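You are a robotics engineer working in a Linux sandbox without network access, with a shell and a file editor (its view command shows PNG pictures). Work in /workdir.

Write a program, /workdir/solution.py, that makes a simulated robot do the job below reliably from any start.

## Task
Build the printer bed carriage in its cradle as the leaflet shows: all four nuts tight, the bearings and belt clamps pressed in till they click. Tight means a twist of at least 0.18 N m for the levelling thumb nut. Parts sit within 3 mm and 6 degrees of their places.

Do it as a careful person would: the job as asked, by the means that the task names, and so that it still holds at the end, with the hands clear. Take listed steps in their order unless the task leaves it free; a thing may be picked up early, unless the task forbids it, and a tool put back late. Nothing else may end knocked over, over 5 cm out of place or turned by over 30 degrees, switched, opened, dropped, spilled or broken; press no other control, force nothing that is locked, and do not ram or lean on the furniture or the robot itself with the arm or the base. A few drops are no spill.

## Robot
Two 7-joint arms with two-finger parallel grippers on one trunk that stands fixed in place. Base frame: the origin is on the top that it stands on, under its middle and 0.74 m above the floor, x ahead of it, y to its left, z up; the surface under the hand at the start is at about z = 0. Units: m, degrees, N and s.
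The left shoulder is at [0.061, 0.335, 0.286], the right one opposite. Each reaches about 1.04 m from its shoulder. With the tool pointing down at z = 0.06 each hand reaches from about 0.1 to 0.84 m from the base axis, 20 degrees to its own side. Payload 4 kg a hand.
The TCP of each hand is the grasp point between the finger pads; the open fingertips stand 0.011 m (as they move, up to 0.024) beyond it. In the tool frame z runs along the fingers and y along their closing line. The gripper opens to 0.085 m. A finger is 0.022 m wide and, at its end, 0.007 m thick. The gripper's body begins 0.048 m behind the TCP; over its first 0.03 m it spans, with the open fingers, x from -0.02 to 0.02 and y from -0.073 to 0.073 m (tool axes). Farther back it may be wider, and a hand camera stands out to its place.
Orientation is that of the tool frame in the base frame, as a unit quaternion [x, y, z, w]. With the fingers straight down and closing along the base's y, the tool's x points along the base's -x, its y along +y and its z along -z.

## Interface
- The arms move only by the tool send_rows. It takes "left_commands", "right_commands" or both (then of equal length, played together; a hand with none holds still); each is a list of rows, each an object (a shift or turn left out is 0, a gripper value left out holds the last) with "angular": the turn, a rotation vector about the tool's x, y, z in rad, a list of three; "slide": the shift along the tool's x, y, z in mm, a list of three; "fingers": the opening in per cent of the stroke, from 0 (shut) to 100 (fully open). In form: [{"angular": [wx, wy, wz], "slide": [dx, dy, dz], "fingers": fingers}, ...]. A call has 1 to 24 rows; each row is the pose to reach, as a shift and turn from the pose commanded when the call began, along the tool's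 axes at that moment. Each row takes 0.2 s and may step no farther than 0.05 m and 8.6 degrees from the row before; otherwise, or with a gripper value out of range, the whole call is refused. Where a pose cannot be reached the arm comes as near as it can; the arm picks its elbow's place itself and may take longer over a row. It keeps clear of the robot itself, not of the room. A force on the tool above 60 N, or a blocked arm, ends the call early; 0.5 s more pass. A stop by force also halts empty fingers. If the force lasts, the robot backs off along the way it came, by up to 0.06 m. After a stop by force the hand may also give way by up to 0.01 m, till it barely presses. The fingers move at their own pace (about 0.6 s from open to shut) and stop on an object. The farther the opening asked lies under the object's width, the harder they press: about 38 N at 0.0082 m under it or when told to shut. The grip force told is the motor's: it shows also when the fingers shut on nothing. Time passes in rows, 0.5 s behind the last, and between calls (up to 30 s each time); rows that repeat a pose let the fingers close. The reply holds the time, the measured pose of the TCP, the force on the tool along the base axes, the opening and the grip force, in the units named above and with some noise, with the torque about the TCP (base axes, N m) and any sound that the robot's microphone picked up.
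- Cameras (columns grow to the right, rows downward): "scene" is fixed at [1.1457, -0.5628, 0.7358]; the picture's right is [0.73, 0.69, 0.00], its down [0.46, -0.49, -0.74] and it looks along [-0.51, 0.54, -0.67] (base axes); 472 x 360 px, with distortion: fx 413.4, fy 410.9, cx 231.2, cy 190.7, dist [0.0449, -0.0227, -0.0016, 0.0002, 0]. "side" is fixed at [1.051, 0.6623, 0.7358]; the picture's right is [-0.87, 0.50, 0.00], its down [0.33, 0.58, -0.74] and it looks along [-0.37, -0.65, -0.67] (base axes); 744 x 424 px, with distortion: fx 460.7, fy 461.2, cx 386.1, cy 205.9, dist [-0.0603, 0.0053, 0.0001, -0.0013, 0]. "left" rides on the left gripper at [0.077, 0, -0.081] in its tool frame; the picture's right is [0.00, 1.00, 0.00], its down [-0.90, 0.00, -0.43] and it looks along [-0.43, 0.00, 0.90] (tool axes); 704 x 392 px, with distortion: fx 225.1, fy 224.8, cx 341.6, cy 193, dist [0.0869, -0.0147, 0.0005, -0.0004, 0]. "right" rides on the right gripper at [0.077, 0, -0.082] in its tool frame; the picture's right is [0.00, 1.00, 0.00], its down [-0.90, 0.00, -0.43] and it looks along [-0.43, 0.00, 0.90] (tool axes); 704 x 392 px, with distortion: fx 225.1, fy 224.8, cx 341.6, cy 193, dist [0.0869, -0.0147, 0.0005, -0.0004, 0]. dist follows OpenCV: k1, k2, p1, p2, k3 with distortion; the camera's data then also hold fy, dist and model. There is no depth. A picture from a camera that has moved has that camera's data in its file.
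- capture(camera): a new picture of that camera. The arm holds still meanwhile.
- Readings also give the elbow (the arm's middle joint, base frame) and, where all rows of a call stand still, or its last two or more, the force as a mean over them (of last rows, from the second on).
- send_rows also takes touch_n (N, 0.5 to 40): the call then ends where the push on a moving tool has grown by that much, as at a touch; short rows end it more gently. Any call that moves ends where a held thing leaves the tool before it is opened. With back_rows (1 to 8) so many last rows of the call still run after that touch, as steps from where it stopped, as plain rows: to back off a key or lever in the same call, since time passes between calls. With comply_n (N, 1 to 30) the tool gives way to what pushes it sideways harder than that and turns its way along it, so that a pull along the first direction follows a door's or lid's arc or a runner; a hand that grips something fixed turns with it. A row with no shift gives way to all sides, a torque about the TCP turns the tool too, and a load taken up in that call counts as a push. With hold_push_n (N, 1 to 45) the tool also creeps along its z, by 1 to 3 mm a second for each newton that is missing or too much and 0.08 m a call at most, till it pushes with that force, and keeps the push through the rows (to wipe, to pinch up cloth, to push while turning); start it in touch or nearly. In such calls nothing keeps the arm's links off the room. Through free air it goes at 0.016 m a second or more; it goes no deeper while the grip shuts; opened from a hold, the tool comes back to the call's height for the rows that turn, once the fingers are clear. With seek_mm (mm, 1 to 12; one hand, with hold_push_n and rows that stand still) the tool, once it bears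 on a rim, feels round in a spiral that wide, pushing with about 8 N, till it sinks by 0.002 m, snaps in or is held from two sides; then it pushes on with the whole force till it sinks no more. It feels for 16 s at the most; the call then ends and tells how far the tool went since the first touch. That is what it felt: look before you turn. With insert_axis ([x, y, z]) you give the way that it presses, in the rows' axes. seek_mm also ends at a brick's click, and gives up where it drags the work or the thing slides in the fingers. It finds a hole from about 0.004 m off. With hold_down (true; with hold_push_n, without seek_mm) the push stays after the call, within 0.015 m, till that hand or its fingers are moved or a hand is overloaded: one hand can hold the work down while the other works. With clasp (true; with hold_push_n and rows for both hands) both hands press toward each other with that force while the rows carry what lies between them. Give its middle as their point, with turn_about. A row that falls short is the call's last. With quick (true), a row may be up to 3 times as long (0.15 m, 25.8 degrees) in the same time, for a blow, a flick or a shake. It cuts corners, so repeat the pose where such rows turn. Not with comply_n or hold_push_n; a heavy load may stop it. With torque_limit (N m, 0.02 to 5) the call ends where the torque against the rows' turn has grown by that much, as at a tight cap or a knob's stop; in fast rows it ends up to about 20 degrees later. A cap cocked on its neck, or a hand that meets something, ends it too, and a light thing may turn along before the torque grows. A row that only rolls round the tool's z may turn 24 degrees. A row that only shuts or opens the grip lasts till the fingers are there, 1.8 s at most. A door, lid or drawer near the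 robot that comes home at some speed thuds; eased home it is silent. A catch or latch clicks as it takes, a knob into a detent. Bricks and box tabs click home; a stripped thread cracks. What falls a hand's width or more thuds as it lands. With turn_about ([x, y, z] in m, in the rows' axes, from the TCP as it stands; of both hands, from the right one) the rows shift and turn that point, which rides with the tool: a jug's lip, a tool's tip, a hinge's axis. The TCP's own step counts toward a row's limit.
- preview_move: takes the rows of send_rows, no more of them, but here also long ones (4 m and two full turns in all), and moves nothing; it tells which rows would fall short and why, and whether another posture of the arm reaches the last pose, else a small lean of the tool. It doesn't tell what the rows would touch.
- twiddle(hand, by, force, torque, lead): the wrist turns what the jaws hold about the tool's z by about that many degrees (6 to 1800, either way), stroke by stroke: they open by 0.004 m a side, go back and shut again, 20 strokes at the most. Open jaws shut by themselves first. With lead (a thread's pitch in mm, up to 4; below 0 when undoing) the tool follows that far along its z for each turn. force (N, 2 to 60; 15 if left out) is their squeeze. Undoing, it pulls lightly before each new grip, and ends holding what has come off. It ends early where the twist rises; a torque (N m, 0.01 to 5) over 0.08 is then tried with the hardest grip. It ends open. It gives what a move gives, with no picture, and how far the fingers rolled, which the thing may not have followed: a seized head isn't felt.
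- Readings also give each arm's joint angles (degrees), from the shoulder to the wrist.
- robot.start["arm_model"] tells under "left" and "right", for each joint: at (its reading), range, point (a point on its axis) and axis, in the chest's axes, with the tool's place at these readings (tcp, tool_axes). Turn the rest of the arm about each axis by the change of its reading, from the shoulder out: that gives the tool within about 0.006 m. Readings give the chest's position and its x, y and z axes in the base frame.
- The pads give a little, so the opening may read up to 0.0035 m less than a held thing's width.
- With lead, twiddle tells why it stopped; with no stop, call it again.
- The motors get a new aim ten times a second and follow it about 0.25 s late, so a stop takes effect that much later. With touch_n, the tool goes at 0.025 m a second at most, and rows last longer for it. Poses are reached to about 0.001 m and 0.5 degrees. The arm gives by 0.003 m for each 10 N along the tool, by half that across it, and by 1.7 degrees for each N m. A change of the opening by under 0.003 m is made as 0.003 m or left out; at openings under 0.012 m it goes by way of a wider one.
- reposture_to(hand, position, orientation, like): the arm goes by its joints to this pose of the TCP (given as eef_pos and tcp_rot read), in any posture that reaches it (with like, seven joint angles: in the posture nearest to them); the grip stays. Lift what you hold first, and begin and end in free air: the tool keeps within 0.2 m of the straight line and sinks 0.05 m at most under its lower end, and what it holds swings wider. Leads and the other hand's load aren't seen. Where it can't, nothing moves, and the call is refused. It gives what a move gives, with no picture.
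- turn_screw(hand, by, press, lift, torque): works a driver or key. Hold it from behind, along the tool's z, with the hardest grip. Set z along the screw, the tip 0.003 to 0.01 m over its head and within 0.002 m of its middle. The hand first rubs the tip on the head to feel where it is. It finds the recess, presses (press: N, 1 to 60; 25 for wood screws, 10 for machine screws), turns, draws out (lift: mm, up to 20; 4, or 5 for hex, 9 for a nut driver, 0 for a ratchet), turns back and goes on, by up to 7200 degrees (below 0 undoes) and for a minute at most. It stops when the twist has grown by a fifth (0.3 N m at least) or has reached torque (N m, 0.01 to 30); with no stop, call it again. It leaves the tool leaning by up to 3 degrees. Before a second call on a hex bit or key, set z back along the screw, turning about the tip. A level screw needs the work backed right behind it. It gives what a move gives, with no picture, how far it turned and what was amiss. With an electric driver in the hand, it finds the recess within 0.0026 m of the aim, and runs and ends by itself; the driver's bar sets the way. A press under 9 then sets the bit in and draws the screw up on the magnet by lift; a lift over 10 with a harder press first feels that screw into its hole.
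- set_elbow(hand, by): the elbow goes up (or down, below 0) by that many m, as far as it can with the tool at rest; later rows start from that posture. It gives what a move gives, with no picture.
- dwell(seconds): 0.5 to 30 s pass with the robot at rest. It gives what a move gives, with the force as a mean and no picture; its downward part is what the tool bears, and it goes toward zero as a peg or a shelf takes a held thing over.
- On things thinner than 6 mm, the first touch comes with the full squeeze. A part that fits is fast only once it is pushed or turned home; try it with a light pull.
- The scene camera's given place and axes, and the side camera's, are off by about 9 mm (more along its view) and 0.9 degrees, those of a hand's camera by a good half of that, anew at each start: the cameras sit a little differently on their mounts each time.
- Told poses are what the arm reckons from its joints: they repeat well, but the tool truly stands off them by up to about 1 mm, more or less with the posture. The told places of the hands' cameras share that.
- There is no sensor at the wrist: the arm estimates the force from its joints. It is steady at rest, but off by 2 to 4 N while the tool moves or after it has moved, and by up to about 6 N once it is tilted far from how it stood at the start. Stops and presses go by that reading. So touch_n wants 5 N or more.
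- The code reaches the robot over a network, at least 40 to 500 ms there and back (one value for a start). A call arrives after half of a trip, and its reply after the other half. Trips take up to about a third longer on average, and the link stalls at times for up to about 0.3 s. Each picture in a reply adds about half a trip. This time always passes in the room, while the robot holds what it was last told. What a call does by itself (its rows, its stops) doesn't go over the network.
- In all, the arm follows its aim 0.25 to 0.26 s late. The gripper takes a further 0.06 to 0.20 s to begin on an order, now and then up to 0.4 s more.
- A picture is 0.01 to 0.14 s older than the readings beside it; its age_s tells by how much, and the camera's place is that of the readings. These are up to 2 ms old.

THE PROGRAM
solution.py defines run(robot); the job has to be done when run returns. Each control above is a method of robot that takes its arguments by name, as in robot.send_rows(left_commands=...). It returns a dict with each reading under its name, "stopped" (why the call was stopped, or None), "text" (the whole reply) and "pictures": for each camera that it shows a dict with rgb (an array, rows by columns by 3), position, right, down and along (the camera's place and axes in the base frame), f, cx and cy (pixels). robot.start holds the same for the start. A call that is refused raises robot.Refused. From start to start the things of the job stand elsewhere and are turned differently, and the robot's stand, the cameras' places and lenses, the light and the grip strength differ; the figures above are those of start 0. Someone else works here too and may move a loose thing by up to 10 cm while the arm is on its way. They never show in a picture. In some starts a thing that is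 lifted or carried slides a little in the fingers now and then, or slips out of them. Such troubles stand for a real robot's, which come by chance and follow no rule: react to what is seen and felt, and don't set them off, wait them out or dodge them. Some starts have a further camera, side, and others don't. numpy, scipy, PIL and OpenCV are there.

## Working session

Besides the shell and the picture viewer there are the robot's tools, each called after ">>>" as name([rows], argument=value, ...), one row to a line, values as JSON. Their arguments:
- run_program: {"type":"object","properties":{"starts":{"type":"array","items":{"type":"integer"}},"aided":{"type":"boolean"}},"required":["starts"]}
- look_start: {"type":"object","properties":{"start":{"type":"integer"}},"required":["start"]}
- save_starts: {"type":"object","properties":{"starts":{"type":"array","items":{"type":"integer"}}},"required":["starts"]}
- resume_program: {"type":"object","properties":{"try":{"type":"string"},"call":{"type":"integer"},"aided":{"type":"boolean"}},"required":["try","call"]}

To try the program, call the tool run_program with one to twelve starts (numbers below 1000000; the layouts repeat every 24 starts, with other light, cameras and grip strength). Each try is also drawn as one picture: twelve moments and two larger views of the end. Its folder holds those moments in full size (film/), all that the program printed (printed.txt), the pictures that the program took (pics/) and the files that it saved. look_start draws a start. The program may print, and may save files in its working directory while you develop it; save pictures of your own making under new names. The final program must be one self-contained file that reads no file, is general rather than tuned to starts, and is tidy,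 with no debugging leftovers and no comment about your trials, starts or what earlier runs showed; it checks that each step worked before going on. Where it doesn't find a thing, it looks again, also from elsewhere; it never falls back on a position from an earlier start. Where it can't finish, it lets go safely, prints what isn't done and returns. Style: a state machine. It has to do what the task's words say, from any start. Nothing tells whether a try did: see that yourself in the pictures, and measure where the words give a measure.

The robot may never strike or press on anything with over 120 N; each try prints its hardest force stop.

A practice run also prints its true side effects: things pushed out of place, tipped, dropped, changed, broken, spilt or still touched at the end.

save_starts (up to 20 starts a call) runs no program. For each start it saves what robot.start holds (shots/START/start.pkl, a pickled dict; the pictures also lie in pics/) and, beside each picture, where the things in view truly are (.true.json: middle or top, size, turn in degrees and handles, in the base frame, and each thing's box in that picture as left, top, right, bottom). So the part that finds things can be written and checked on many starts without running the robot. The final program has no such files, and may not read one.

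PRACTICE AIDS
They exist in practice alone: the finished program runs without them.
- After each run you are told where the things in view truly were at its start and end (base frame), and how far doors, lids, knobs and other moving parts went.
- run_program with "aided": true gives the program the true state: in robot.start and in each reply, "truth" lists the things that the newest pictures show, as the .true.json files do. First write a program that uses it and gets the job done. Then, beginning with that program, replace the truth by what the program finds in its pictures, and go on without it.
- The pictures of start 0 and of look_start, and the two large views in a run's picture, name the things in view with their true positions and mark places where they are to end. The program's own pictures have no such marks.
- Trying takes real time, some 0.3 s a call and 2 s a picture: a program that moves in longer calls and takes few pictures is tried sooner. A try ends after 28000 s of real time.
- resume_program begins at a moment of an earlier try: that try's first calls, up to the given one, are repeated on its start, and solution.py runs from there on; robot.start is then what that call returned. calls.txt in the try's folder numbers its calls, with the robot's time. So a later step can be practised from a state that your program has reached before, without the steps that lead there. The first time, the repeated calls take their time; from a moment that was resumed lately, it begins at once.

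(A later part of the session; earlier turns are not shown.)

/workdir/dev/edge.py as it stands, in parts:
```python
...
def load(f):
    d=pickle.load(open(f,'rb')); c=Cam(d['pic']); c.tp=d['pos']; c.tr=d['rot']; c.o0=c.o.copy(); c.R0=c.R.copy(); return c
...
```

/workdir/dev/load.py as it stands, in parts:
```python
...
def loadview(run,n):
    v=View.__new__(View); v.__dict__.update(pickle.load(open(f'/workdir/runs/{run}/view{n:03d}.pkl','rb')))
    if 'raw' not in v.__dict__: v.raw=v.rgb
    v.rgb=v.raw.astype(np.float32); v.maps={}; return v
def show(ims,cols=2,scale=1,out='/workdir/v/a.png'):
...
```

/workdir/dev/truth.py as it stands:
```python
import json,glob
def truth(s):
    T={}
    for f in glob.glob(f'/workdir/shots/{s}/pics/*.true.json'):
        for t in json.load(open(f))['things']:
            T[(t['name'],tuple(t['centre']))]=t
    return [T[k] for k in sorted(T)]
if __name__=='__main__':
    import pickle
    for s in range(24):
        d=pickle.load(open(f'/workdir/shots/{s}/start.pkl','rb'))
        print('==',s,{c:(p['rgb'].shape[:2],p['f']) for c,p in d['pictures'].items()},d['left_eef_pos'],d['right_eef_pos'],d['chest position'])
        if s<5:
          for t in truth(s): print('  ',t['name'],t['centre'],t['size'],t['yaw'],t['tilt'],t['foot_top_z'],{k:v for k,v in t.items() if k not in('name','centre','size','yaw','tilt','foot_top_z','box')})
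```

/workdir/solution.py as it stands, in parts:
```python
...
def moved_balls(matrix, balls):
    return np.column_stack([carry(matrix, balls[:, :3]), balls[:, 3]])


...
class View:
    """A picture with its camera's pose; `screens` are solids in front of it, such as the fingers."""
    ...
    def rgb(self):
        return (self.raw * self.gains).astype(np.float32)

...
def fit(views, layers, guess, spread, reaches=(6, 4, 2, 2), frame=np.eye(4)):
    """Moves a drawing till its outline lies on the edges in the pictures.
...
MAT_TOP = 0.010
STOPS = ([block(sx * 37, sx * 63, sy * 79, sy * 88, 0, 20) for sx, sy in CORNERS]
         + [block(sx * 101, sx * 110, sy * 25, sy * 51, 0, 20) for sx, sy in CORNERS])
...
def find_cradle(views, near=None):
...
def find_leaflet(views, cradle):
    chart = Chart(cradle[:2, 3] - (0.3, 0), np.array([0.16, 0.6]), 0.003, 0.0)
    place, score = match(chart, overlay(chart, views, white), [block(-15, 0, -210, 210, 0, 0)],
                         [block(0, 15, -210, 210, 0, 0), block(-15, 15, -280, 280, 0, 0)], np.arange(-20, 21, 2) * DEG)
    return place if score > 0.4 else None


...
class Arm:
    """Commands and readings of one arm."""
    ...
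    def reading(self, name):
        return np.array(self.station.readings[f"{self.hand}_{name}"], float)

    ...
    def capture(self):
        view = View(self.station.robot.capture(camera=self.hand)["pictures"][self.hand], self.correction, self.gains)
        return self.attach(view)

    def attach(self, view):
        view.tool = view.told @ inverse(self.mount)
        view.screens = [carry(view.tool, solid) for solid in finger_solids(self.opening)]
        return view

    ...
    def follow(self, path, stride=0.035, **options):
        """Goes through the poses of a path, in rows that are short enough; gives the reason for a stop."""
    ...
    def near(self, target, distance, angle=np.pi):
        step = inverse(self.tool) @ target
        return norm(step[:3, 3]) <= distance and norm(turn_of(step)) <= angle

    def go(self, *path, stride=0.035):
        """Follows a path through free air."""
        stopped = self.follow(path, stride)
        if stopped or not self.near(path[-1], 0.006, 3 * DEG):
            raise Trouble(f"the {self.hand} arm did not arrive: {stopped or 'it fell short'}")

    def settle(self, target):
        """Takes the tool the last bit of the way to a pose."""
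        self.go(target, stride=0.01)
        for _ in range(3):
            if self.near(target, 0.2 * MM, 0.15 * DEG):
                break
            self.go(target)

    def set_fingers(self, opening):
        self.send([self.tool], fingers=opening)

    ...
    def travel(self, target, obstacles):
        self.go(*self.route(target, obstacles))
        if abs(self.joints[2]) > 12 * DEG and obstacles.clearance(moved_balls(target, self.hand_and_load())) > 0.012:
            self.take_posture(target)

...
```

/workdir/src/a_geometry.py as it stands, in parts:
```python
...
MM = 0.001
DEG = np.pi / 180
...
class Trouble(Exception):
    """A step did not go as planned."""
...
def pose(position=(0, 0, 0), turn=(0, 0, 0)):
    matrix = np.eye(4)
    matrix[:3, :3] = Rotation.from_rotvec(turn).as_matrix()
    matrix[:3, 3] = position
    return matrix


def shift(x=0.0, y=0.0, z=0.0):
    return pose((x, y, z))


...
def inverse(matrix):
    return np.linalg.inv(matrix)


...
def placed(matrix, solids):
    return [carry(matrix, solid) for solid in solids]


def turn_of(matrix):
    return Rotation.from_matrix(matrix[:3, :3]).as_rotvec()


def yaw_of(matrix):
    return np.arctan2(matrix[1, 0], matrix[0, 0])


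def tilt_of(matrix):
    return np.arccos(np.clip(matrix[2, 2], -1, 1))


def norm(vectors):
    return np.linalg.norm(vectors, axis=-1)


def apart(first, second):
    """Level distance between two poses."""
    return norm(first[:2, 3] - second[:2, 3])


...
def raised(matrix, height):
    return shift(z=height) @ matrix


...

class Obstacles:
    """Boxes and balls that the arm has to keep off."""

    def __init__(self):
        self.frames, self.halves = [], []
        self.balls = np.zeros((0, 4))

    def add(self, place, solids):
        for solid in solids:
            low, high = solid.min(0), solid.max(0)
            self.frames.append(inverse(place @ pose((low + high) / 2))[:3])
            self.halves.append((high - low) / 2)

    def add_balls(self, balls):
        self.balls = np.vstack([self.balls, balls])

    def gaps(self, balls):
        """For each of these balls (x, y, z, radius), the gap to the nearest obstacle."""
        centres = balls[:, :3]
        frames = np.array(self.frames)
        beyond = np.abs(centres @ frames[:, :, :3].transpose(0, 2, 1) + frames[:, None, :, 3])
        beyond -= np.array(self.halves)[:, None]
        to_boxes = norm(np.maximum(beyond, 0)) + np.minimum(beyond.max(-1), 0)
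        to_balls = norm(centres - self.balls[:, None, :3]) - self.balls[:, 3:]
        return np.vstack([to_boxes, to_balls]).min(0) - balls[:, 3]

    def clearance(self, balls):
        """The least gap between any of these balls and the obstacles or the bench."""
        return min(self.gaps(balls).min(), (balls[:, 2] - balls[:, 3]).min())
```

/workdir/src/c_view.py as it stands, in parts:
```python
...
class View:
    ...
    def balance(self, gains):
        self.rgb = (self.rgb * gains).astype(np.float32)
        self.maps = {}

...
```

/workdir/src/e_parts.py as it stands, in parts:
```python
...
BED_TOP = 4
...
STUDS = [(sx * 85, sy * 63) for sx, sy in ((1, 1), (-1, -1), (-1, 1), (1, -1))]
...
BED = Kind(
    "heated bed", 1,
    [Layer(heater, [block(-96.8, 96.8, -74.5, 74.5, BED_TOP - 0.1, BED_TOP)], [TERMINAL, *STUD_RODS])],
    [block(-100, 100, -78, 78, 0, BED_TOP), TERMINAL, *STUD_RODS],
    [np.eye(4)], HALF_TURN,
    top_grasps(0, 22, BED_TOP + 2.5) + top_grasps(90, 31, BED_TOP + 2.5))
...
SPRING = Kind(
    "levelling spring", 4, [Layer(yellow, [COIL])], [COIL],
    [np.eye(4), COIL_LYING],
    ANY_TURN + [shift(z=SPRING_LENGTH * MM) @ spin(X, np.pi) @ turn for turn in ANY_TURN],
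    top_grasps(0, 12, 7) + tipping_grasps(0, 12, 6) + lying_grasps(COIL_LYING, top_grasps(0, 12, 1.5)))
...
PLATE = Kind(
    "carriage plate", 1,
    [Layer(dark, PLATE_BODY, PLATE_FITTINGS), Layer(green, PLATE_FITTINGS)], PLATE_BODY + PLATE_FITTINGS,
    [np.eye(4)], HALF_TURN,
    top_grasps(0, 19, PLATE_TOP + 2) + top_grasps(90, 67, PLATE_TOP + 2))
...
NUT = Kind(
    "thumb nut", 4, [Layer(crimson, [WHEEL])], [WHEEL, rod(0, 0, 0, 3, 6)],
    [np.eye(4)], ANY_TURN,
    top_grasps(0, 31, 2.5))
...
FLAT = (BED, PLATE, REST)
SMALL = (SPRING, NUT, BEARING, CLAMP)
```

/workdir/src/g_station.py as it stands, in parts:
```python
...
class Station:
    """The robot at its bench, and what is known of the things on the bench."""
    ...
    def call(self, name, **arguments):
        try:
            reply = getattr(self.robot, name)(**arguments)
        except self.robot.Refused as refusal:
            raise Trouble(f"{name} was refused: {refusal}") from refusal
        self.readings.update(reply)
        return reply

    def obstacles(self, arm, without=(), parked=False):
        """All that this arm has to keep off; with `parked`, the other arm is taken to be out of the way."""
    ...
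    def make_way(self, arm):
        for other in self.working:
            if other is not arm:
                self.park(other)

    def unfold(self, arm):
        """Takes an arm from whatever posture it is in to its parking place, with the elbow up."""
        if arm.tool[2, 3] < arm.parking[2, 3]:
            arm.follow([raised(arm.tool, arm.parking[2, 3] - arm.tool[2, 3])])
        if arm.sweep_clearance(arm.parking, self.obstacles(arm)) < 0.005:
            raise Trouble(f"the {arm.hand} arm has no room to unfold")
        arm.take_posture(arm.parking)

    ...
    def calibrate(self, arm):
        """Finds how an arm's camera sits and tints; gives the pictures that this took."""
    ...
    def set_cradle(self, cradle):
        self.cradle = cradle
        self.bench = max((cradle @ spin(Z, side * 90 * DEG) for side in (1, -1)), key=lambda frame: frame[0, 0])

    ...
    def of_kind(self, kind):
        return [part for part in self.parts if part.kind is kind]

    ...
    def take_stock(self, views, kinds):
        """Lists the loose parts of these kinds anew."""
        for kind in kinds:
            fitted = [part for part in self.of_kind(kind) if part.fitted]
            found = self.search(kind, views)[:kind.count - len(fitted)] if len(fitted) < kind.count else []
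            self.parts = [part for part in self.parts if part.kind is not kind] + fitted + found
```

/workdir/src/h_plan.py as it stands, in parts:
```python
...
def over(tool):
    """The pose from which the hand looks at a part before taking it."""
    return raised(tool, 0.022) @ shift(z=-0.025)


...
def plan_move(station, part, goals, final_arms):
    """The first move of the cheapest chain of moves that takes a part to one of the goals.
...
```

```bash
cd /workdir
cat > src/i_handle.py <<'EOF'
# ---------------------------------------------------------------- handling parts

IN_THE_HAND = np.array([2, 0.5, 2, 1, 6, 1])


class Hold:
    """A part in a hand; `seat` is its pose in the tool frame."""

    def __init__(self, station, part, move):
        self.station, self.part, self.arm, self.grasp = station, part, move.arm, move.grasp
        self.seat = inverse(move.start) @ part.pose
        self.landing = move.end @ self.seat
        self.opening = move.grasp.width + 2 * JAW_GAP
        self.seen = None

    def room(self):
        return self.station.obstacles(self.arm, [self.part])

    def tool_for(self, place):
        return place @ inverse(self.seat)

    def take(self):
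        station, part, arm = self.station, self.part, self.arm
        station.make_way(arm)
        arm.set_fingers(self.opening)
        arm.travel(over(self.tool_for(part.pose)), station.obstacles(arm))
        expected = part.pose
        station.measure(part, [arm.capture()])
        if apart(part.pose, expected) > 0.008:
            raise Trouble(f"the {part.kind.name} has moved")
        tool = self.tool_for(part.pose)
        arm.settle(raised(tool, 0.012))
        if arm.follow([tool], stride=0.002, touch_n=6):
            raise Trouble(f"the fingers met something beside the {part.kind.name}")
        arm.settle(tool)
        arm.set_fingers(0.0)
        if abs(arm.opening - self.grasp.width + 0.0015) > 0.003:
            raise Trouble(f"the fingers missed the {part.kind.name}")
        self.seat = inverse(arm.tool) @ part.pose
        self.seen = self.seat
        self.seen = self.sight(arm.capture()).pose
        arm.load = moved_balls(self.seat, balls_of(part.kind.bulk))
        arm.go(raised(arm.tool, 0.02), stride=0.006)

    def sight(self, view):
        """How the part sits in the hand, going by a picture."""
        found = fit([view], self.part.kind.layers, view.tool @ self.seen, view.tool, IN_THE_HAND, (8, 4, 2, 2))
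        return found._replace(pose=inverse(view.tool) @ found.pose)

    def bring_over(self, height):
        """Takes the part over its landing place; gives a picture from there."""
        self.arm.travel(self.tool_for(raised(self.landing, height)), self.room())
        view = self.arm.capture()
        self.part.pose = view.tool @ self.seat
        return view

    def lower(self, place, start, beyond=0.002, force=6):
        """Lowers the part straight to a place till it bears; gives how far over that place it is then."""
        self.arm.settle(self.tool_for(raised(place, start)))
        self.arm.follow([self.tool_for(raised(place, -beyond))], stride=0.0015, touch_n=force)
        self.part.pose = self.arm.tool @ self.seat
        return self.part.pose[2, 3] - place[2, 3]

    def let_go(self):
        self.arm.set_fingers(self.opening)
        self.arm.load = np.zeros((0, 4))
        tool = self.arm.tool
        self.arm.go(raised(tool, 0.012), over(tool), stride=0.008)
EOF
python3 - <<'EOF'
p='/workdir/src/a_geometry.py'; s=open(p).read()
s=s.replace('''class Obstacles:''','''def balls_of(solids):
    """Points all over the outline boxes of some solids, as balls of no size."""
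    points = [np.array(list(product(*(np.linspace(low, high, int((high - low) / 0.025) + 2)
                                      for low, high in zip(solid.min(0), solid.max(0)))))) for solid in solids]
    return np.pad(np.vstack(points), ((0, 0), (0, 1)))


class Obstacles:''')
open(p,'w').write(s)
p='/workdir/src/g_station.py'; s=open(p).read()
s+='''
    def measure(self, part, views, spread=ON_THE_BENCH):
        """Finds from close pictures where exactly a part is."""
        bottom = np.vstack(part.solids)[:, 2].min()
        around = [solid for other in self.parts if other is not part for solid in other.solids]
        screens = [solid for solid in around + placed(self.cradle, STOPS) if solid[:, 2].max() > bottom + 0.006]
        if part.kind in (SPRING, NUT) and tilt_of(part.pose) < 0.1:
            spread = spread * (1, 1, 1, 1, 1, 0.001)
        found = fit(views, part.kind.layers, part.pose, pose(part.middle), spread, (10, 6, 3, 2), screens)
        if found.support < 0.5:
            raise Trouble(f"the {part.kind.name} is not where it should be")
        part.pose = found.pose
        return found
'''
open(p,'w').write(s)
EOF
cat > dev/hooks.py <<'EOF'
# ---- development hooks
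import pickle, time, traceback, base64, zlib, io
np.set_printoptions(precision=2, suppress=True, linewidth=200)
DEV = {'calls': 0, 'views': 0, 'station': None}
LOG = open('log.txt', 'w')
KINDS = {k.name: k for k in (*FLAT, *SMALL)}
def log(*a):
    st = DEV['station']
    print('[%d %.0fs]' % (DEV['calls'], st.readings.get('clock', 0) if st else 0), *a, file=LOG, flush=True)
def say(*a):
    log(*a); print(*a)
def show6(T):
    return '(%s | %s)' % (' '.join('%.1f' % v for v in T[:3, 3] * 1e3), ' '.join('%.1f' % v for v in turn_of(T) / DEG))
def truth_of(st, name, near):
    ts = [t for t in st.readings.get('truth', []) if name in t['name']]
    if not ts: return None
    t = min(ts, key=lambda t: norm(np.array(t['centre'])[:2] - near[:2]))
    return t['centre'], t['yaw'], t['tilt']
_capture = Arm.capture
def _dev_capture(self):
    robot = self.station.robot
    reply = robot.capture(camera=self.hand); DEV['calls'] += 1
    if 'truth' in reply: self.station.readings['truth'] = reply['truth']
    view = self.attach(View(reply['pictures'][self.hand], self.correction, self.gains))
    DEV['views'] += 1
    view.number = DEV['views']
    ok, png = cv2.imencode('.png', reply['pictures'][self.hand]['rgb'])
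    pickle.dump({**view.__dict__, 'rgb': png, 'maps': {}, 'hand': self.hand, 'opening': self.opening, 'joints': self.joints, 'gains': self.gains,
                 'truth': reply.get('truth'), 'state': freeze(self.station)}, open(f'view{view.number:03d}.pkl', 'wb'))
    log('view', view.number, self.hand)
    return view
Arm.capture = _dev_capture
_call = Station.call
def _dev_call(self, name, **a):
    DEV['station'] = self
    DEV['calls'] += 1
    r = _call(self, name, **a)
    hand = a.get('hand') or ('left' if 'left_commands' in a else 'right' if 'right_commands' in a else None)
    arm = [x for x in self.arms if x.hand == hand]
    extra = {k: v for k, v in a.items() if k not in ('left_commands', 'right_commands', 'position', 'orientation', 'like', 'hand')}
    known = {k for k in r if k.startswith(('left_', 'right_', 'chest'))} | {'text', 'pictures', 'truth', 'clock', 'stopped'}
    log(name, hand, len(a.get(f'{hand}_commands', ())) or '', extra or '', *([np.round(arm[0].tool[:3, 3] * 1e3, 1), 'F', arm[0].reading('force'), 'T', arm[0].reading('torque'), 'w%.1f' % (arm[0].opening * 1e3), 'g%.0f' % arm[0].reading('grasp_force')] if arm else []),
        r['stopped'] or '', {k: r[k] for k in r if k not in known} or '')
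    return r
Station.call = _dev_call
_measure = Station.measure
def _dev_measure(self, part, views, *a, **k):
    before = part.pose
    try: r = _measure(self, part, views, *a, **k)
    except Trouble as e:
        log('measure failed', e); raise
    log('measure', part.kind.name, 'sup %.2f n %d' % (r.support, r.count), 'moved', show6(inverse(pose(before[:3, 3])) @ part.pose @ inverse(before) @ pose(before[:3, 3])), 'mid', part.middle * 1e3, 'yaw %.1f' % (yaw_of(part.pose) / DEG), 'truth', truth_of(self, part.kind.name, part.middle))
    return r
Station.measure = _dev_measure
class _P(pickle.Pickler):
    def persistent_id(self, o):
        if isinstance(o, Kind): return ('kind', o.name)
        if DEV['station'] is not None and o is DEV['station'].robot: return ('robot', '')
        if isinstance(o, type) and globals().get(o.__name__) is o and o.__module__ == Station.__module__: return ('class', o.__name__)
        return None
def freeze(obj):
    st = DEV['station']
    if st is None: return None
    keep = st.readings; st.readings = {k: v for k, v in keep.items() if k not in ('pictures', 'text')}
    f = io.BytesIO()
    try: _P(f).dump(obj)
    finally: st.readings = keep
    return zlib.compress(f.getvalue())
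def thaw(data, robot):
    class U(pickle.Unpickler):
        def persistent_load(self, p): return KINDS[p[1]] if p[0] == 'kind' else robot if p[0] == 'robot' else globals()[p[1]]
    return U(io.BytesIO(zlib.decompress(data))).load()
def checkpoint(name, obj):
    pickle.dump((DEV['calls'], freeze(obj)), open(f'state_{name}.pkl', 'wb')); log('CHECKPOINT', name, DEV['calls'])
def resumed(robot):
    if 'RESUME' not in globals(): return None
    DEV['calls'], data = pickle.loads(base64.b64decode(RESUME))
    return thaw(data, robot)
EOF
cat > dev/build.py <<'EOF'
import sys,glob,base64,pickle
files=[a for a in sys.argv[1:] if a.endswith('.py')]; states=[a for a in sys.argv[1:] if a.endswith('.pkl')]
parts=[open(f).read().rstrip('\n')+'\n' for f in sorted(glob.glob('/workdir/src/*.py'))]+[open('/workdir/dev/'+f).read() for f in files]
for s in states:
    d=open(s,'rb').read(); parts.append('RESUME = %r\n'%base64.b64encode(d).decode()); print('resume at call',pickle.loads(d)[0])
src='\n\n'.join(parts)
compile(src,'solution.py','exec')
open('/workdir/solution.py','w').write(src); print(len(src.splitlines()),'lines')
EOF
cat > dev/x_first.py <<'EOF'
def startup(robot):
    st = Station(robot); DEV['station'] = st
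    views = [View(p) for n, p in robot.start['pictures'].items() if n not in ('left', 'right')]
    views += [a.attach(View(robot.start['pictures'][a.hand])) for a in st.arms]
    st.set_cradle(find_cradle(views))
    st.working = [a for a in st.arms if norm(a.kinematics.shoulder[:2] - st.cradle[:2, 3]) < 0.88]
    for a in st.working: st.unfold(a)
    views = [v for a in st.working for v in st.calibrate(a)]
    st.leaflet = find_leaflet(views, st.bench)
    st.take_stock(views, FLAT + SMALL)
    log([(p.kind.name, p.middle * 1e3) for p in st.parts])
    return st
def check_seat(h, view):
    f = h.sight(view); log('seat', h.part.kind.name, 'sup %.2f n %d' % (f.support, f.count), 'slip', show6(f.pose @ inverse(h.seen)), 'seen-seat', show6(h.seen @ inverse(h.seat)))
def deliver(st, part, goals, arms):
    for _ in range(5):
        move = plan_move(st, part, goals, arms)
        h = Hold(st, part, move); h.take()
        if move.goal is not None: return h, move.goal
        check_seat(h, h.bring_over(0.02)); log('lowered', h.lower(h.landing, 0.006) * 1e3); h.let_go(); part.pose = h.landing
        st.measure(part, [h.arm.capture()])
def onto(st, h, base, height):
    local = inverse(base.pose) @ h.landing
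    view = h.bring_over(height); check_seat(h, view)
    st.measure(base, [view])
    return base.pose @ local
def finish(st, h, place):
    h.let_go(); h.part.pose = place; h.part.fitted = True
    st.measure(h.part, [h.arm.capture()])
def run(robot):
    try:
        st = resumed(robot) or startup(robot); DEV['station'] = st
        checkpoint('start', st)
        bed, plate = st.of_kind(BED)[0], st.of_kind(PLATE)[0]
        if not bed.fitted:
            h, _ = deliver(st, bed, [raised(st.cradle, MAT_TOP)], st.working)
            place = h.arm.cradle @ inverse(st.cradle) @ h.landing
            check_seat(h, h.bring_over(0.025))
            say('bed', h.lower(place, 0.014) * 1e3); finish(st, h, place)
            checkpoint('bed', st)
        goals = [bed.pose @ shift(x * MM, y * MM, BED_TOP * MM) for x, y in STUDS]
        for p in st.of_kind(SPRING):
            if p.fitted: continue
            h, k = deliver(st, p, goals, st.working); goals.pop(k)
            place = onto(st, h, bed, 0.04)
            say('spring', h.lower(place, 0.033) * 1e3); finish(st, h, place)
        checkpoint('springs', st)
        if not plate.fitted:
            h, _ = deliver(st, plate, [raised(bed.pose, 0.024)], st.working)
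            place = onto(st, h, bed, 0.018)
            checkpoint('plate_over', (st, h, place))
            say('plate', h.lower(place, 0.013) * 1e3); finish(st, h, place)
        checkpoint('plate', st)
    except Exception:
        log(traceback.format_exc()); print(traceback.format_exc()[-600:])
EOF
python3 dev/build.py hooks.py x_first.py
```

```text
1431 lines
```

>>> run_program(starts=[0], aided=true)

```text
start 0: the program ran to its end; ended at 169 s after 95 calls; force stops 0; side effects: none; picture: runs/009_start0/film.png
truly, at the start (base frame, m): heated bed middle [0.745, -0.249, 0.017], turned 92.0 degrees; levelling spring middle [0.621, -0.111, 0.01], turned -41.0 degrees; levelling spring middle [0.575, 0.116, 0.01], turned -86.0 degrees; levelling spring middle [0.595, -0.251, 0.01], turned 16.0 degrees; levelling spring middle [0.542, -0.29, 0.01], turned -25.0 degrees; carriage plate middle [0.687, 0.358, 0.009], turned 1.0 degrees; levelling thumb nut middle [0.493, 0.234, 0.007], turned 101.0 degrees; levelling thumb nut middle [0.474, 0.076, 0.007], turned 55.0 degrees; levelling thumb nut middle [0.498, 0.39, 0.007], turned -35.0 degrees; levelling thumb nut middle [0.517, 0.164, 0.007], turned 167.0 degrees; linear bearing middle [0.472, -0.034, 0.008], turned 153.0 degrees; belt clamp middle [0.839, 0.19, 0.008], turned 72.0 degrees; linear bearing middle [0.491, -0.374, 0.008], turned 101.0 degrees; belt clamp middle [0.565, -0.025, 0.008], turned -10.0 degrees; leaflet middle [0.288, 0.066, 0.133], turned 91.0 degrees; bearing rest middle [0.505, -0.145, 0.006], turned 90.0 degrees
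truly, at the end (base frame, m): heated bed middle [0.691, 0.07, 0.027], turned 90.0 degrees; levelling spring middle [0.621, -0.111, 0.01], turned -41.0 degrees; levelling spring middle [0.615, 0.096, 0.019], turned 173.0 degrees; levelling spring middle [0.595, -0.251, 0.01], turned 16.0 degrees; levelling spring middle [0.542, -0.29, 0.01], turned -25.0 degrees; carriage plate middle [0.687, 0.358, 0.009], turned 1.0 degrees; levelling thumb nut middle [0.493, 0.234, 0.007], turned 101.0 degrees; levelling thumb nut middle [0.474, 0.076, 0.007], turned 55.0 degrees; levelling thumb nut middle [0.498, 0.39, 0.007], turned -35.0 degrees; levelling thumb nut middle [0.517, 0.164, 0.007], turned 167.0 degrees; linear bearing middle [0.472, -0.034, 0.008], turned 153.0 degrees; belt clamp middle [0.839, 0.19, 0.008], turned 72.0 degrees; linear bearing middle [0.491, -0.374, 0.008], turned 101.0 degrees; belt clamp middle [0.565, -0.025, 0.008], turned -10.0 degrees; bearing rest middle [0.505, -0.145, 0.006], turned 90.0 degrees; leaflet middle [0.288, 0.066, 0.133], turned 91.0 degrees
bed 0.09682474044525602
spring 30.102382449513037
n run
    say('spring', h.lower(place, 0.033) * 1e3); finish(st, h, place)
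                                                ~~~~~~^^^^^^^^^^^^^^
  File "solution.py", line 1405, in finish
    st.measure(h.part, [h.arm.capture()])
    ~~~~~~~~~~^^^^^^^^^^^^^^^^^^^^^^^^^^^
  File "solution.py", line 1345, in _dev_measure
    try: r = _measure(self, part, views, *a, **k)
             ~~~~~~~~^^^^^^^^^^^^^^^^^^^^^^^^^^^^
  File "solution.py", line 1142, in measure
    raise Trouble(f"the {part.kind.name} is not where it should be")
<run_path>.Trouble: the levelling spring is not where it should be
```

```bash
cd /workdir && tail -n +38 runs/009_start0/log.txt | cut -c1-330 | head -80; ls runs/009_start0 | head -40; tail -3 runs/009_start0/calls.txt | cut -c1-300
```

```text
[38 86s] send_rows right 19  [ 661.6 -231.6  226.6] F [1.7 1.9 0.6] T [-0.22  0.38 -0.1 ] w85.0 g0  {"right joints allow a turn about the tool's z of": [210.0, -230.0]}
[39 86s] view 13 right
[40 89s] send_rows right 13  [ 451.9 -231.7  226.1] F [1.  0.  0.6] T [0.14 0.39 0.26] w85.0 g0  {"right joints allow a turn about the tool's z of": [150.0, -260.0]}
[41 89s] view 14 right
[41 89s] [('heated bed', array([ 744.09, -249.5 ,   17.  ])), ('carriage plate', array([686.18, 356.13,   9.  ])), ('bearing rest', array([ 505.05, -145.96,    6.  ])), ('levelling spring', array([573.73, 115.43,  10.  ])), ('levelling spring', array([ 620.87, -113.29,   10.  ])), ('levelling spring', array([ 542.51, -291.23,   
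[41 89s] CHECKPOINT start 41
[42 96s] send_rows right 1  [ 452.2 -231.7  226.3] F [1.  0.  0.5] T [0.11 0.39 0.23] w39.6 g0  {"right joints allow a turn about the tool's z of": [150.0, -260.0]}
[43 100s] send_rows right 18  [ 734.  -249.3   77.7] F [2.  1.3 0.3] T [-0.11  0.34  0.14] w39.6 g0  {"right joints allow a turn about the tool's z of": [200.0, -220.0]}
[44 100s] view 15 right
[44 100s] measure heated bed sup 0.93 n 233 moved (0.7 -0.5 -0.0 | -0.0 0.0 0.1) mid [ 744.83 -250.     17.  ] yaw 91.6 truth ([0.745, -0.249, 0.017], 92.0, 0)
[45 102s] send_rows right 4  [ 742.5 -249.5   44.3] F [-0.1 -0.2  0.2] T [ 0.   -0.01  0.14] w39.6 g0  {"right joints allow a turn about the tool's z of": [200.0, -220.0]}
[46 102s] send_rows right 1  [ 741.7 -250.6   44.6] F [-0.5  0.1  0.7] T [ 0.12 -0.04  0.12] w39.6 g0  {"right joints allow a turn about the tool's z of": [200.0, -220.0]}
[47 103s] send_rows right 1  [ 742.1 -249.4   44. ] F [ 0.8 -1.3 -0.5] T [0.18 0.18 0.03] w39.6 g0  {"right joints allow a turn about the tool's z of": [200.0, -220.0]}
[48 104s] send_rows right 1  [ 741.3 -250.2   44.2] F [ 0.6 -1.6 -0.4] T [0.22 0.09 0.1 ] w39.6 g0  {"right joints allow a turn about the tool's z of": [200.0, -220.0]}
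[49 106s] send_rows right 7 {'touch_n': 6} [ 742.4 -250.1   31.8] F [ 0.5  0.1 -0.1] T [0.04 0.22 0.17] w39.6 g0  {"right joints allow a turn about the tool's z of": [200.0, -220.0]}
[50 107s] send_rows right 1  [ 742.2 -249.8   32.6] F [ 0.2 -0.3 -0.8] T [-0.17  0.03  0.11] w39.6 g0  {"right joints allow a turn about the tool's z of": [200.0, -220.0]}
[51 108s] send_rows right 1  [ 741.6 -250.7   31.6] F [ 0.1  0.2 -0.5] T [-0.07 -0.07  0.18] w39.6 g0  {"right joints allow a turn about the tool's z of": [200.0, -220.0]}
[52 108s] send_rows right 1  [ 742.5 -249.9   32.7] F [ 0.2 -0.1  0.1] T [-0.07 -0.06  0.13] w39.6 g0  {"right joints allow a turn about the tool's z of": [200.0, -220.0]}
[53 109s] send_rows right 1  [ 742.  -250.3   32.5] F [0.5 0.  0.1] T [0.1  0.02 0.05] w39.6 g0  {"right joints allow a turn about the tool's z of": [200.0, -220.0]}
[54 110s] send_rows right 1  [ 741.7 -249.8   32.5] F [ 0.5 -0.5  0. ] T [0.23 0.06 0.11] w31.9 g38  {"right joints allow a turn about the tool's z of": [200.0, -220.0]}
[55 110s] view 16 right
[56 112s] send_rows right 4  [ 741.3 -250.    51.8] F [ 1.2  0.8 -5.3] T [-0.05  0.12 -0.1 ] w31.9 g38  {"right joints allow a turn about the tool's z of": [200.0, -220.0]}
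[57 116s] send_rows right 19  [687.2  69.5  67.3] F [ 0.9  0.3 -4.1] T [ 0.03  0.04 -0.02] w31.9 g38  {"right joints allow a turn about the tool's z of": [150.0, -230.0]}
[58 116s] view 17 right
[58 116s] seat heated bed sup 0.93 n 238 slip (-0.0 -0.1 -0.0 | -0.1 0.0 -0.0) seen-seat (-0.8 -0.1 -0.3 | 0.2 -0.2 0.1)
[59 117s] send_rows right 2  [686.7  68.1  55.6] F [ 2.2  0.6 -1.6] T [-0.12  0.4   0.1 ] w31.9 g38  {"right joints allow a turn about the tool's z of": [150.0, -230.0]}
[60 118s] send_rows right 1  [686.7  69.7  56.8] F [ 1.7  0.7 -2.3] T [-0.06  0.31  0.03] w31.9 g38  {"right joints allow a turn about the tool's z of": [150.0, -230.0]}
[61 119s] send_rows right 1  [686.9  68.5  57.4] F [ 2.5 -1.  -2.9] T [0.23 0.44 0.09] w31.9 g37  {"right joints allow a turn about the tool's z of": [150.0, -230.0]}
[62 120s] send_rows right 1  [686.4  69.3  56.2] F [ 2.  -0.7 -2.4] T [0.29 0.24 0.09] w31.9 g38  {"right joints allow a turn about the tool's z of": [150.0, -230.0]}
[63 123s] send_rows right 11 {'touch_n': 6} [687.6  69.1  42.6] F [ 0.4  1.3 -1.6] T [-0.14  0.23  0.04] w31.9 g38 stopped in row 11 (right hand): the force on the tool changed by as much as was asked; the commanded pose now lies on the row's line, as far along as the tool got {"right joints allow a turn about the tool's z of": 
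[63 123s] bed 0.09682474044525602
[64 124s] send_rows right 1  [687.8  69.3  42.8] F [0.3 2.2 0.2] T [-0.28  0.08 -0.01] w39.6 g0  {"right joints allow a turn about the tool's z of": [150.0, -230.0]}
[65 126s] send_rows right 7  [680.9  68.7  89.2] F [ 2.  -0.3  1.3] T [0.18 0.41 0.01] w39.6 g0  {"right joints allow a turn about the tool's z of": [150.0, -230.0]}
[66 126s] view 18 right
[66 126s] measure heated bed sup 0.87 n 135 moved (1.2 -0.0 -0.0 | 0.0 0.0 0.1) mid [691.2   68.71  27.  ] yaw 90.1 truth ([0.691, 0.07, 0.027], 90.0, 0)
[66 126s] CHECKPOINT bed 66
[67 131s] send_rows right 22  [ 623.6 -390.6  254.8] F [ 2.1  0.2 -1.4] T [-0.01  0.32 -0.03] w39.6 g0  {"right joints allow a turn about the tool's z of": [190.0, -220.0]}
[68 135s] send_rows right 17  [ 387.1 -558.2  331. ] F [1.9 0.3 0.7] T [0.02 0.27 0.04] w39.6 g0  {"right joints allow a turn about the tool's z of": [180.0, -180.0]}
[69 137s] send_rows left 1  [388.1 558.7 329.8] F [ 1.3 -2.2  0. ] T [0.26 0.22 0.05] w19.9 g0  {"left joints allow a turn about the tool's z of": [180.0, -180.0]}
[70 142s] send_rows left 22  [584.8 251.2 151.2] F [-0.1 -1.3  2.4] T [ 0.11  0.13 -0.04] w19.9 g0  {"left joints allow a turn about the tool's z of": [230.0, -200.0]}
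[71 144s] send_rows left 8  [573.2 116.   79.2] F [-1.4  0.5  0.5] T [-0.15 -0.1   0.14] w19.9 g0  {"left joints allow a turn about the tool's z of": [240.0, -190.0]}
[72 144s] view 19 left
[72 144s] measure levelling spring sup 0.97 n 28 moved (-0.6 -0.3 -0.0 | -0.0 0.0 -0.0) mid [573.11 115.14  10.  ] yaw 0.4 truth ([0.575, 0.116, 0.01], -86.0, 0)
[73 145s] send_rows left 4  [573.7 114.7  43.5] F [0.4 0.  3.1] T [-0.1   0.1   0.02] w19.9 g0  {"left joints allow a turn about the tool's z of": [240.0, -190.0]}
[74 146s] send_rows left 1  [572.8 115.8  43.7] F [ 0.8 -0.2  2.8] T [-0.06  0.16  0.  ] w19.9 g0  {"left joints allow a turn about the tool's z of": [240.0, -190.0]}
[75 147s] send_rows left 1  [572.3 114.8  43.8] F [ 0.9 -0.5  1.5] T [-0.07  0.19  0.01] w19.9 g0  {"left joints allow a turn about the tool's z of": [240.0, -190.0]}
[76 148s] send_rows left 1  [573.7 114.8  43.5] F [-0.3 -0.7  1.4] T [ 0.02  0.14 -0.02] w19.9 g0  {"left joints allow a turn about the tool's z of": [240.0, -190.0]}
[77 149s] send_rows left 6 {'touch_n': 6} [572.9 115.2  30.9] F [ 0.3 -0.5  2.2] T [0.02 0.12 0.09] w19.9 g0  {"left joints allow a turn about the tool's z of": [240.0, -190.0]}
[78 150s] send_rows left 1  [572.6 115.5  31.7] F [ 0.1 -1.6  1.2] T [ 0.08  0.13 -0.03] w19.9 g0  {"left joints allow a turn about the tool's z of": [240.0, -190.0]}
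[79 151s] send_rows left 1  [573.5 114.5  32.1] F [-0.1 -0.9  1.2] T [0.   0.07 0.02] w19.9 g0  {"left joints allow a turn about the tool's z of": [240.0, -190.0]}
[80 152s] send_rows left 1  [573.4 114.6  31.9] F [-0.1 -0.9  1.2] T [-0.02  0.04  0.01] w19.9 g0  {"left joints allow a turn about the tool's z of": [240.0, -190.0]}
[81 152s] send_rows left 1  [573.  115.7  30.8] F [-0.2 -1.3  0.3] T [0.13 0.07 0.06] w19.9 g0  {"left joints allow a turn about the tool's z of": [240.0, -190.0]}
[82 154s] send_rows left 1  [573.  115.8  30.7] F [-0.2 -1.2  0.4] T [0.13 0.09 0.08] w12.0 g38  {"left joints allow a turn about the tool's z of": [240.0, -190.0]}
[83 154s] view 20 left
[84 155s] send_rows left 4  [572.5 116.1  51.2] F [-0.2  1.3  0.2] T [-0.29  0.05 -0.03] w12.0 g38  {"left joints allow a turn about the tool's z of": [240.0, -190.0]}
[85 160s] send_rows left 22  [624.2 148.1 113.9] F [ 0.7 -1.4  3.4] T [0.1  0.24 0.  ] w12.0 g38  {"left joints allow a turn about the tool's z of": [130.0, -280.0]}
[86 161s] send_rows left 3  [628.7 154.   84.3] F [-0.2  2.4  1.6] T [-0.43  0.06  0.02] w12.0 g37  {"left joints allow a turn about the tool's z of": [120.0, -290.0]}
[87 161s] view 21 left
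[87 161s] seat levelling spring sup 0.92 n 12 slip (0.7 -0.3 1.2 | 0.5 -2.0 0.0) seen-seat (1.6 -0.2 2.6 | 0.3 -4.6 0.0)
[87 161s] measure heated bed sup 0.87 n 136 moved (-2.3 -0.6 0.0 | -0.0 -0.0 0.0) mid [688.88  68.09  27.  ] yaw 90.1 truth ([0.691, 0.07, 0.027], 90.0, 0)
[88 162s] send_rows left 1  [625.9 153.2  78.4] F [1.  0.9 1.5] T [-0.33  0.17  0.01] w12.0 g38  {"left joints allow a turn about the tool's z of": [120.0, -290.0]}
[89 163s] send_rows left 1  [626.7 152.6  76.7] F [0.7 1.  0.4] T [-0.27  0.14  0.03] w12.0 g38  {"left joints allow a turn about the tool's z of": [120.0, -290.0]}
[90 164s] send_rows left 1  [626.2 153.6  78.9] F [0.5 1.5 1. ] T [-0.21  0.13 -0.05] w12.0 g38  {"left joints allow a turn about the tool's z of": [120.0, -290.0]}
[91 164s] send_rows left 1  [627.  152.4  77.2] F [0.7 1.8 0.2] T [-0.29  0.19  0.  ] w12.0 g38  {"left joints allow a turn about the tool's z of": [120.0, -290.0]}
[92 166s] send_rows left 22 {'touch_n': 6} [626.9 152.2  74.8] F [0. 2. 2.] T [-0.3   0.16  0.09] w12.0 g38 stopped in row 6 (left hand): the force on the tool changed by as much as was asked; the commanded pose now lies on the row's line, as far along as the tool got {"left joints allow a turn about the tool's z of": [120.0, -2
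[92 166s] spring 30.102382449513037
[93 167s] send_rows left 1  [626.9 152.1  74.7] F [0.1 1.8 1.4] T [-0.28  0.16  0.11] w20.4 g0  {"left joints allow a turn about the tool's z of": [120.0, -290.0]}
[94 169s] send_rows left 7  [626.4 151.9 121.9] F [-1.8 -1.9 -0.3] T [ 0.15 -0.18  0.  ] w20.4 g0  {"left joints allow a turn about the tool's z of": [120.0, -290.0]}
[95 169s] view 22 left
[95 169s] measure failed the levelling spring is not where it should be
[95 169s] Traceback (most recent call last):
  File "solution.py", line 1422, in run
    say('spring', h.lower(place, 0.033) * 1e3); finish(st, h, place)
                                                ~~~~~~^^^^^^^^^^^^^^
  File "solution.py", line 1405, in finish
    st.measure(h.part, [h.arm.capture()])
    ~~~~~~~~~~^^^^^^^^^^^^^^^^^^^^^^^^^^^
  File "solution.py", line 1345, in _dev_measure
    try: r = _measure(self, part, views, *a, **k)
             ~~~~~~~~^^^^^^^^^^^^^^^^^^^^^^^^^^^^
calls.txt
film
film.png
log.txt
pics
printed.txt
solution.py
state_bed.pkl
state_start.pkl
view001.pkl
view002.pkl
view003.pkl
view004.pkl
view005.pkl
view006.pkl
view007.pkl
view008.pkl
view009.pkl
view010.pkl
view011.pkl
view012.pkl
view013.pkl
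view014.pkl
view015.pkl
view016.pkl
view017.pkl
view018.pkl
view019.pkl
view020.pkl
view021.pkl
view022.pkl
93 167.2 s send_rows
94 169.1 s send_rows
95 169.2 s capture
```

```bash
cd /workdir/dev && python3 - <<'EOF'
s=open('load.py').read()
s=s.replace('''    if 'raw' not in v.__dict__: v.raw=v.rgb
    v.rgb=v.raw.astype(np.float32); v.maps={}; return v''','''    if v.rgb.ndim<3: v.raw=cv2.imdecode(v.rgb,1); v.rgb=v.raw; v.balance(v.gains); return v
    if 'raw' not in v.__dict__: v.raw=v.rgb
    v.rgb=v.raw.astype(np.float32); v.maps={}; return v
import zlib,io
def thaw(data):
    K={k.name:k for k in (*FLAT,*SMALL)}
    class U(pickle.Unpickler):
        def persistent_load(self,p): return K[p[1]] if p[0]=='kind' else None if p[0]=='robot' else globals()[p[1]]
    return U(io.BytesIO(zlib.decompress(data))).load()
def show6(T): return '(%s | %s)' % (' '.join('%.1f' % v for v in T[:3, 3] * 1e3), ' '.join('%.1f' % v for v in turn_of(T) / DEG))''')
open('load.py','w').write(s)
EOF
cat > sv.py <<'EOF'
# sv.py run crop(x0,y0,x1,y1 or -) zoom cols n...
from load import *
run=sys.argv[1]; c=None if sys.argv[2]=='-' else list(map(int,sys.argv[2].split(',')))
ims=[]
for n in sys.argv[5:]:
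    im=loadview(run,int(n)).raw
    if c: im=im[c[1]:c[3],c[0]:c[2]]
    ims.append(np.ascontiguousarray(im))
show(ims,int(sys.argv[4]),float(sys.argv[3]))
EOF
python3 sv.py 009_start0 210,130,480,392 2 3 15 17 18 19 20 21
```

```text
(no output)
```

View /workdir/v/a.png

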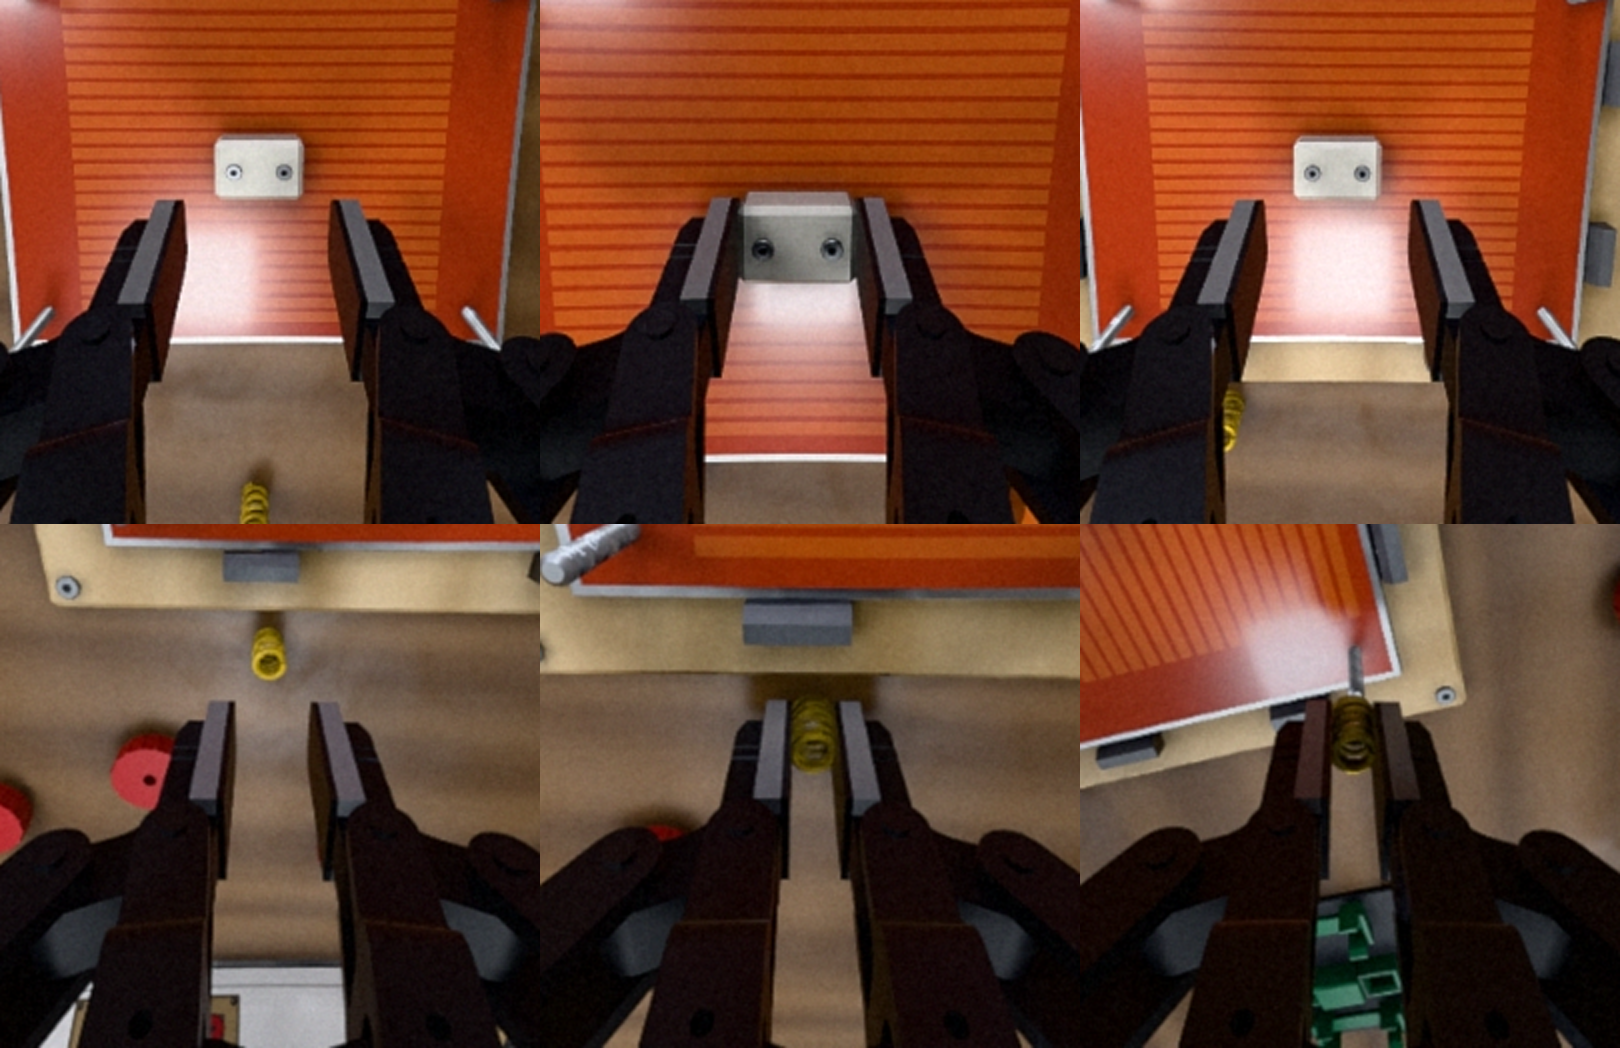

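```bash
cd /workdir && sed -i "s/ | {'text', 'pictures', 'truth', 'clock', 'stopped'}/ | {'text', 'pictures', 'truth', 'clock', 'stopped'} | {k for k in r if 'allow a turn' in k}/; s/r\['stopped'\] or '', {k/(r['stopped'] or '')[:110], {k/" dev/hooks.py && cat > dev/x_step.py <<'EOF'
def run(robot):
    st = resumed(robot); DEV['station'] = st
    arm = st.arms[1]
    T0 = arm.tool
    def step(v, rows=1, hold=0, **o):
        R = arm.tool[:3, :3].T
        before = arm.tool
        rr = [{'slide': (R @ np.array(v, float) * (k + 1) / rows).tolist()} for k in range(rows)]
        rr += [rr[-1]] * hold
        st.call('send_rows', right_commands=rr, **o)
        step.cmd += v
        off = (arm.tool[:3, 3] - T0[:3, 3]) * 1e3 - step.cmd
        say(v, rows, hold, 'moved', (arm.tool[:3, 3] - before[:3, 3]) * 1e3, 'off', off, 'turn', turn_of(inverse(T0) @ arm.tool) / DEG)
    step.cmd = np.zeros(3)
    say = log
    for v in [(0,0,0)]*2 + [(0,0,5),(0,0,0),(0,0,0),(0,0,5),(0,0,-5),(0,0,-5),(0,0,5),(0,0,-5)] + [(0,0,.3)]*5 + [(0,0,-.3)]*5 + [(.3,0,0)]*5 + [(-.3,0,0)]*5 + [(0,.3,0)]*5+ [(0,-.3,0)]*5+ [(3,0,0),(-3,0,0),(3,0,0),(-3,0,0),(0,3,0),(0,-3,0),(0,3,0),(0,-3,0)]:
        step(np.array(v, float))
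    for v in [(0,0,10),(0,0,-10)]*2: step(np.array(v, float), 10)
    for v in [(0,0,10),(0,0,-10)]*2: step(np.array(v, float), 2, 10)
    for k in range(3):
        st.call('dwell', seconds=3); log((arm.tool[:3, 3] - T0[:3, 3]) * 1e3)
    print(st.readings['text'])
EOF
python3 dev/build.py hooks.py x_step.py runs/009_start0/state_bed.pkl
```

```text
resume at call 66
1401 lines
```

>>> resume_program(try="009_start0", call=66)

```text
start 0: the program ran to its end; ended at 195 s after 59 calls; force stops 0; side effects: none; picture: runs/010_start0/film.png
truly, at the start (base frame, m): heated bed middle [0.745, -0.249, 0.017], turned 92.0 degrees; levelling spring middle [0.621, -0.111, 0.01], turned -41.0 degrees; levelling spring middle [0.575, 0.116, 0.01], turned -86.0 degrees; levelling spring middle [0.595, -0.251, 0.01], turned 16.0 degrees; levelling spring middle [0.542, -0.29, 0.01], turned -25.0 degrees; carriage plate middle [0.687, 0.358, 0.009], turned 1.0 degrees; levelling thumb nut middle [0.493, 0.234, 0.007], turned 101.0 degrees; levelling thumb nut middle [0.474, 0.076, 0.007], turned 55.0 degrees; levelling thumb nut middle [0.498, 0.39, 0.007], turned -35.0 degrees; levelling thumb nut middle [0.517, 0.164, 0.007], turned 167.0 degrees; linear bearing middle [0.472, -0.034, 0.008], turned 153.0 degrees; belt clamp middle [0.839, 0.19, 0.008], turned 72.0 degrees; linear bearing middle [0.491, -0.374, 0.008], turned 101.0 degrees; belt clamp middle [0.565, -0.025, 0.008], turned -10.0 degrees; leaflet middle [0.288, 0.066, 0.133], turned 91.0 degrees; bearing rest middle [0.505, -0.145, 0.006], turned 90.0 degrees
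truly, at the end (base frame, m): heated bed middle [0.691, 0.07, 0.027], turned 90.0 degrees; levelling spring middle [0.621, -0.111, 0.01], turned -41.0 degrees; levelling spring middle [0.575, 0.116, 0.01], turned -86.0 degrees; levelling spring middle [0.595, -0.251, 0.01], turned 16.0 degrees; levelling spring middle [0.542, -0.29, 0.01], turned -25.0 degrees; carriage plate middle [0.687, 0.358, 0.009], turned 1.0 degrees; levelling thumb nut middle [0.493, 0.234, 0.007], turned 101.0 degrees; levelling thumb nut middle [0.474, 0.076, 0.007], turned 55.0 degrees; levelling thumb nut middle [0.498, 0.39, 0.007], turned -35.0 degrees; levelling thumb nut middle [0.517, 0.164, 0.007], turned 167.0 degrees; linear bearing middle [0.472, -0.034, 0.008], turned 153.0 degrees; belt clamp middle [0.839, 0.19, 0.008], turned 72.0 degrees; linear bearing middle [0.491, -0.374, 0.008], turned 101.0 degrees; belt clamp middle [0.565, -0.025, 0.008], turned -10.0 degrees; bearing rest middle [0.505, -0.145, 0.006], turned 90.0 degrees; small stock carton middle [0.26, 0.47, 0.045], turned 90.0 degrees
clock: 194.8
left_eef_pos: [0.3881, 0.5588, 0.3299]
left_tcp_rot: [0.954, 0.3, 0.002, -0.002]
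left_force: [1.3, -2.5, -0.2]
left_mean force: [1.32, -2.52, -0.26]
left_torque: [0.32, 0.25, 0.04]
left_width: 0.0852
left_grasp_force: 0.0
left_joint angles: [-30.4, 12.2, 5.9, 88.4, -1.2, 79.2, 1.5]
left_elbow: [0.134, 0.3801, 0.697]
right_eef_pos: [0.6812, 0.0692, 0.0882]
right_tcp_rot: [0.992, 0.003, 0.129, 0.0]
right_force: [1.9, -0.5, 1.2]
right_mean force: [1.92, -0.52, 1.21]
right_torque: [0.12, 0.34, 0.3]
right_width: 0.0396
right_grasp_force: 0.0
right_joint angles: [34.9, 62.5, -3.9, 44.8, 13.7, 61.3, -41.4]
right_elbow: [0.3689, -0.1212, 0.4802]
chest position: [-0.0001, 0.0001, 0.2858]
chest axes: [[1.0, 0.0, 0.0], [0.0, 1.0, 0.0], [0.0, 0.0, 1.0]]
```

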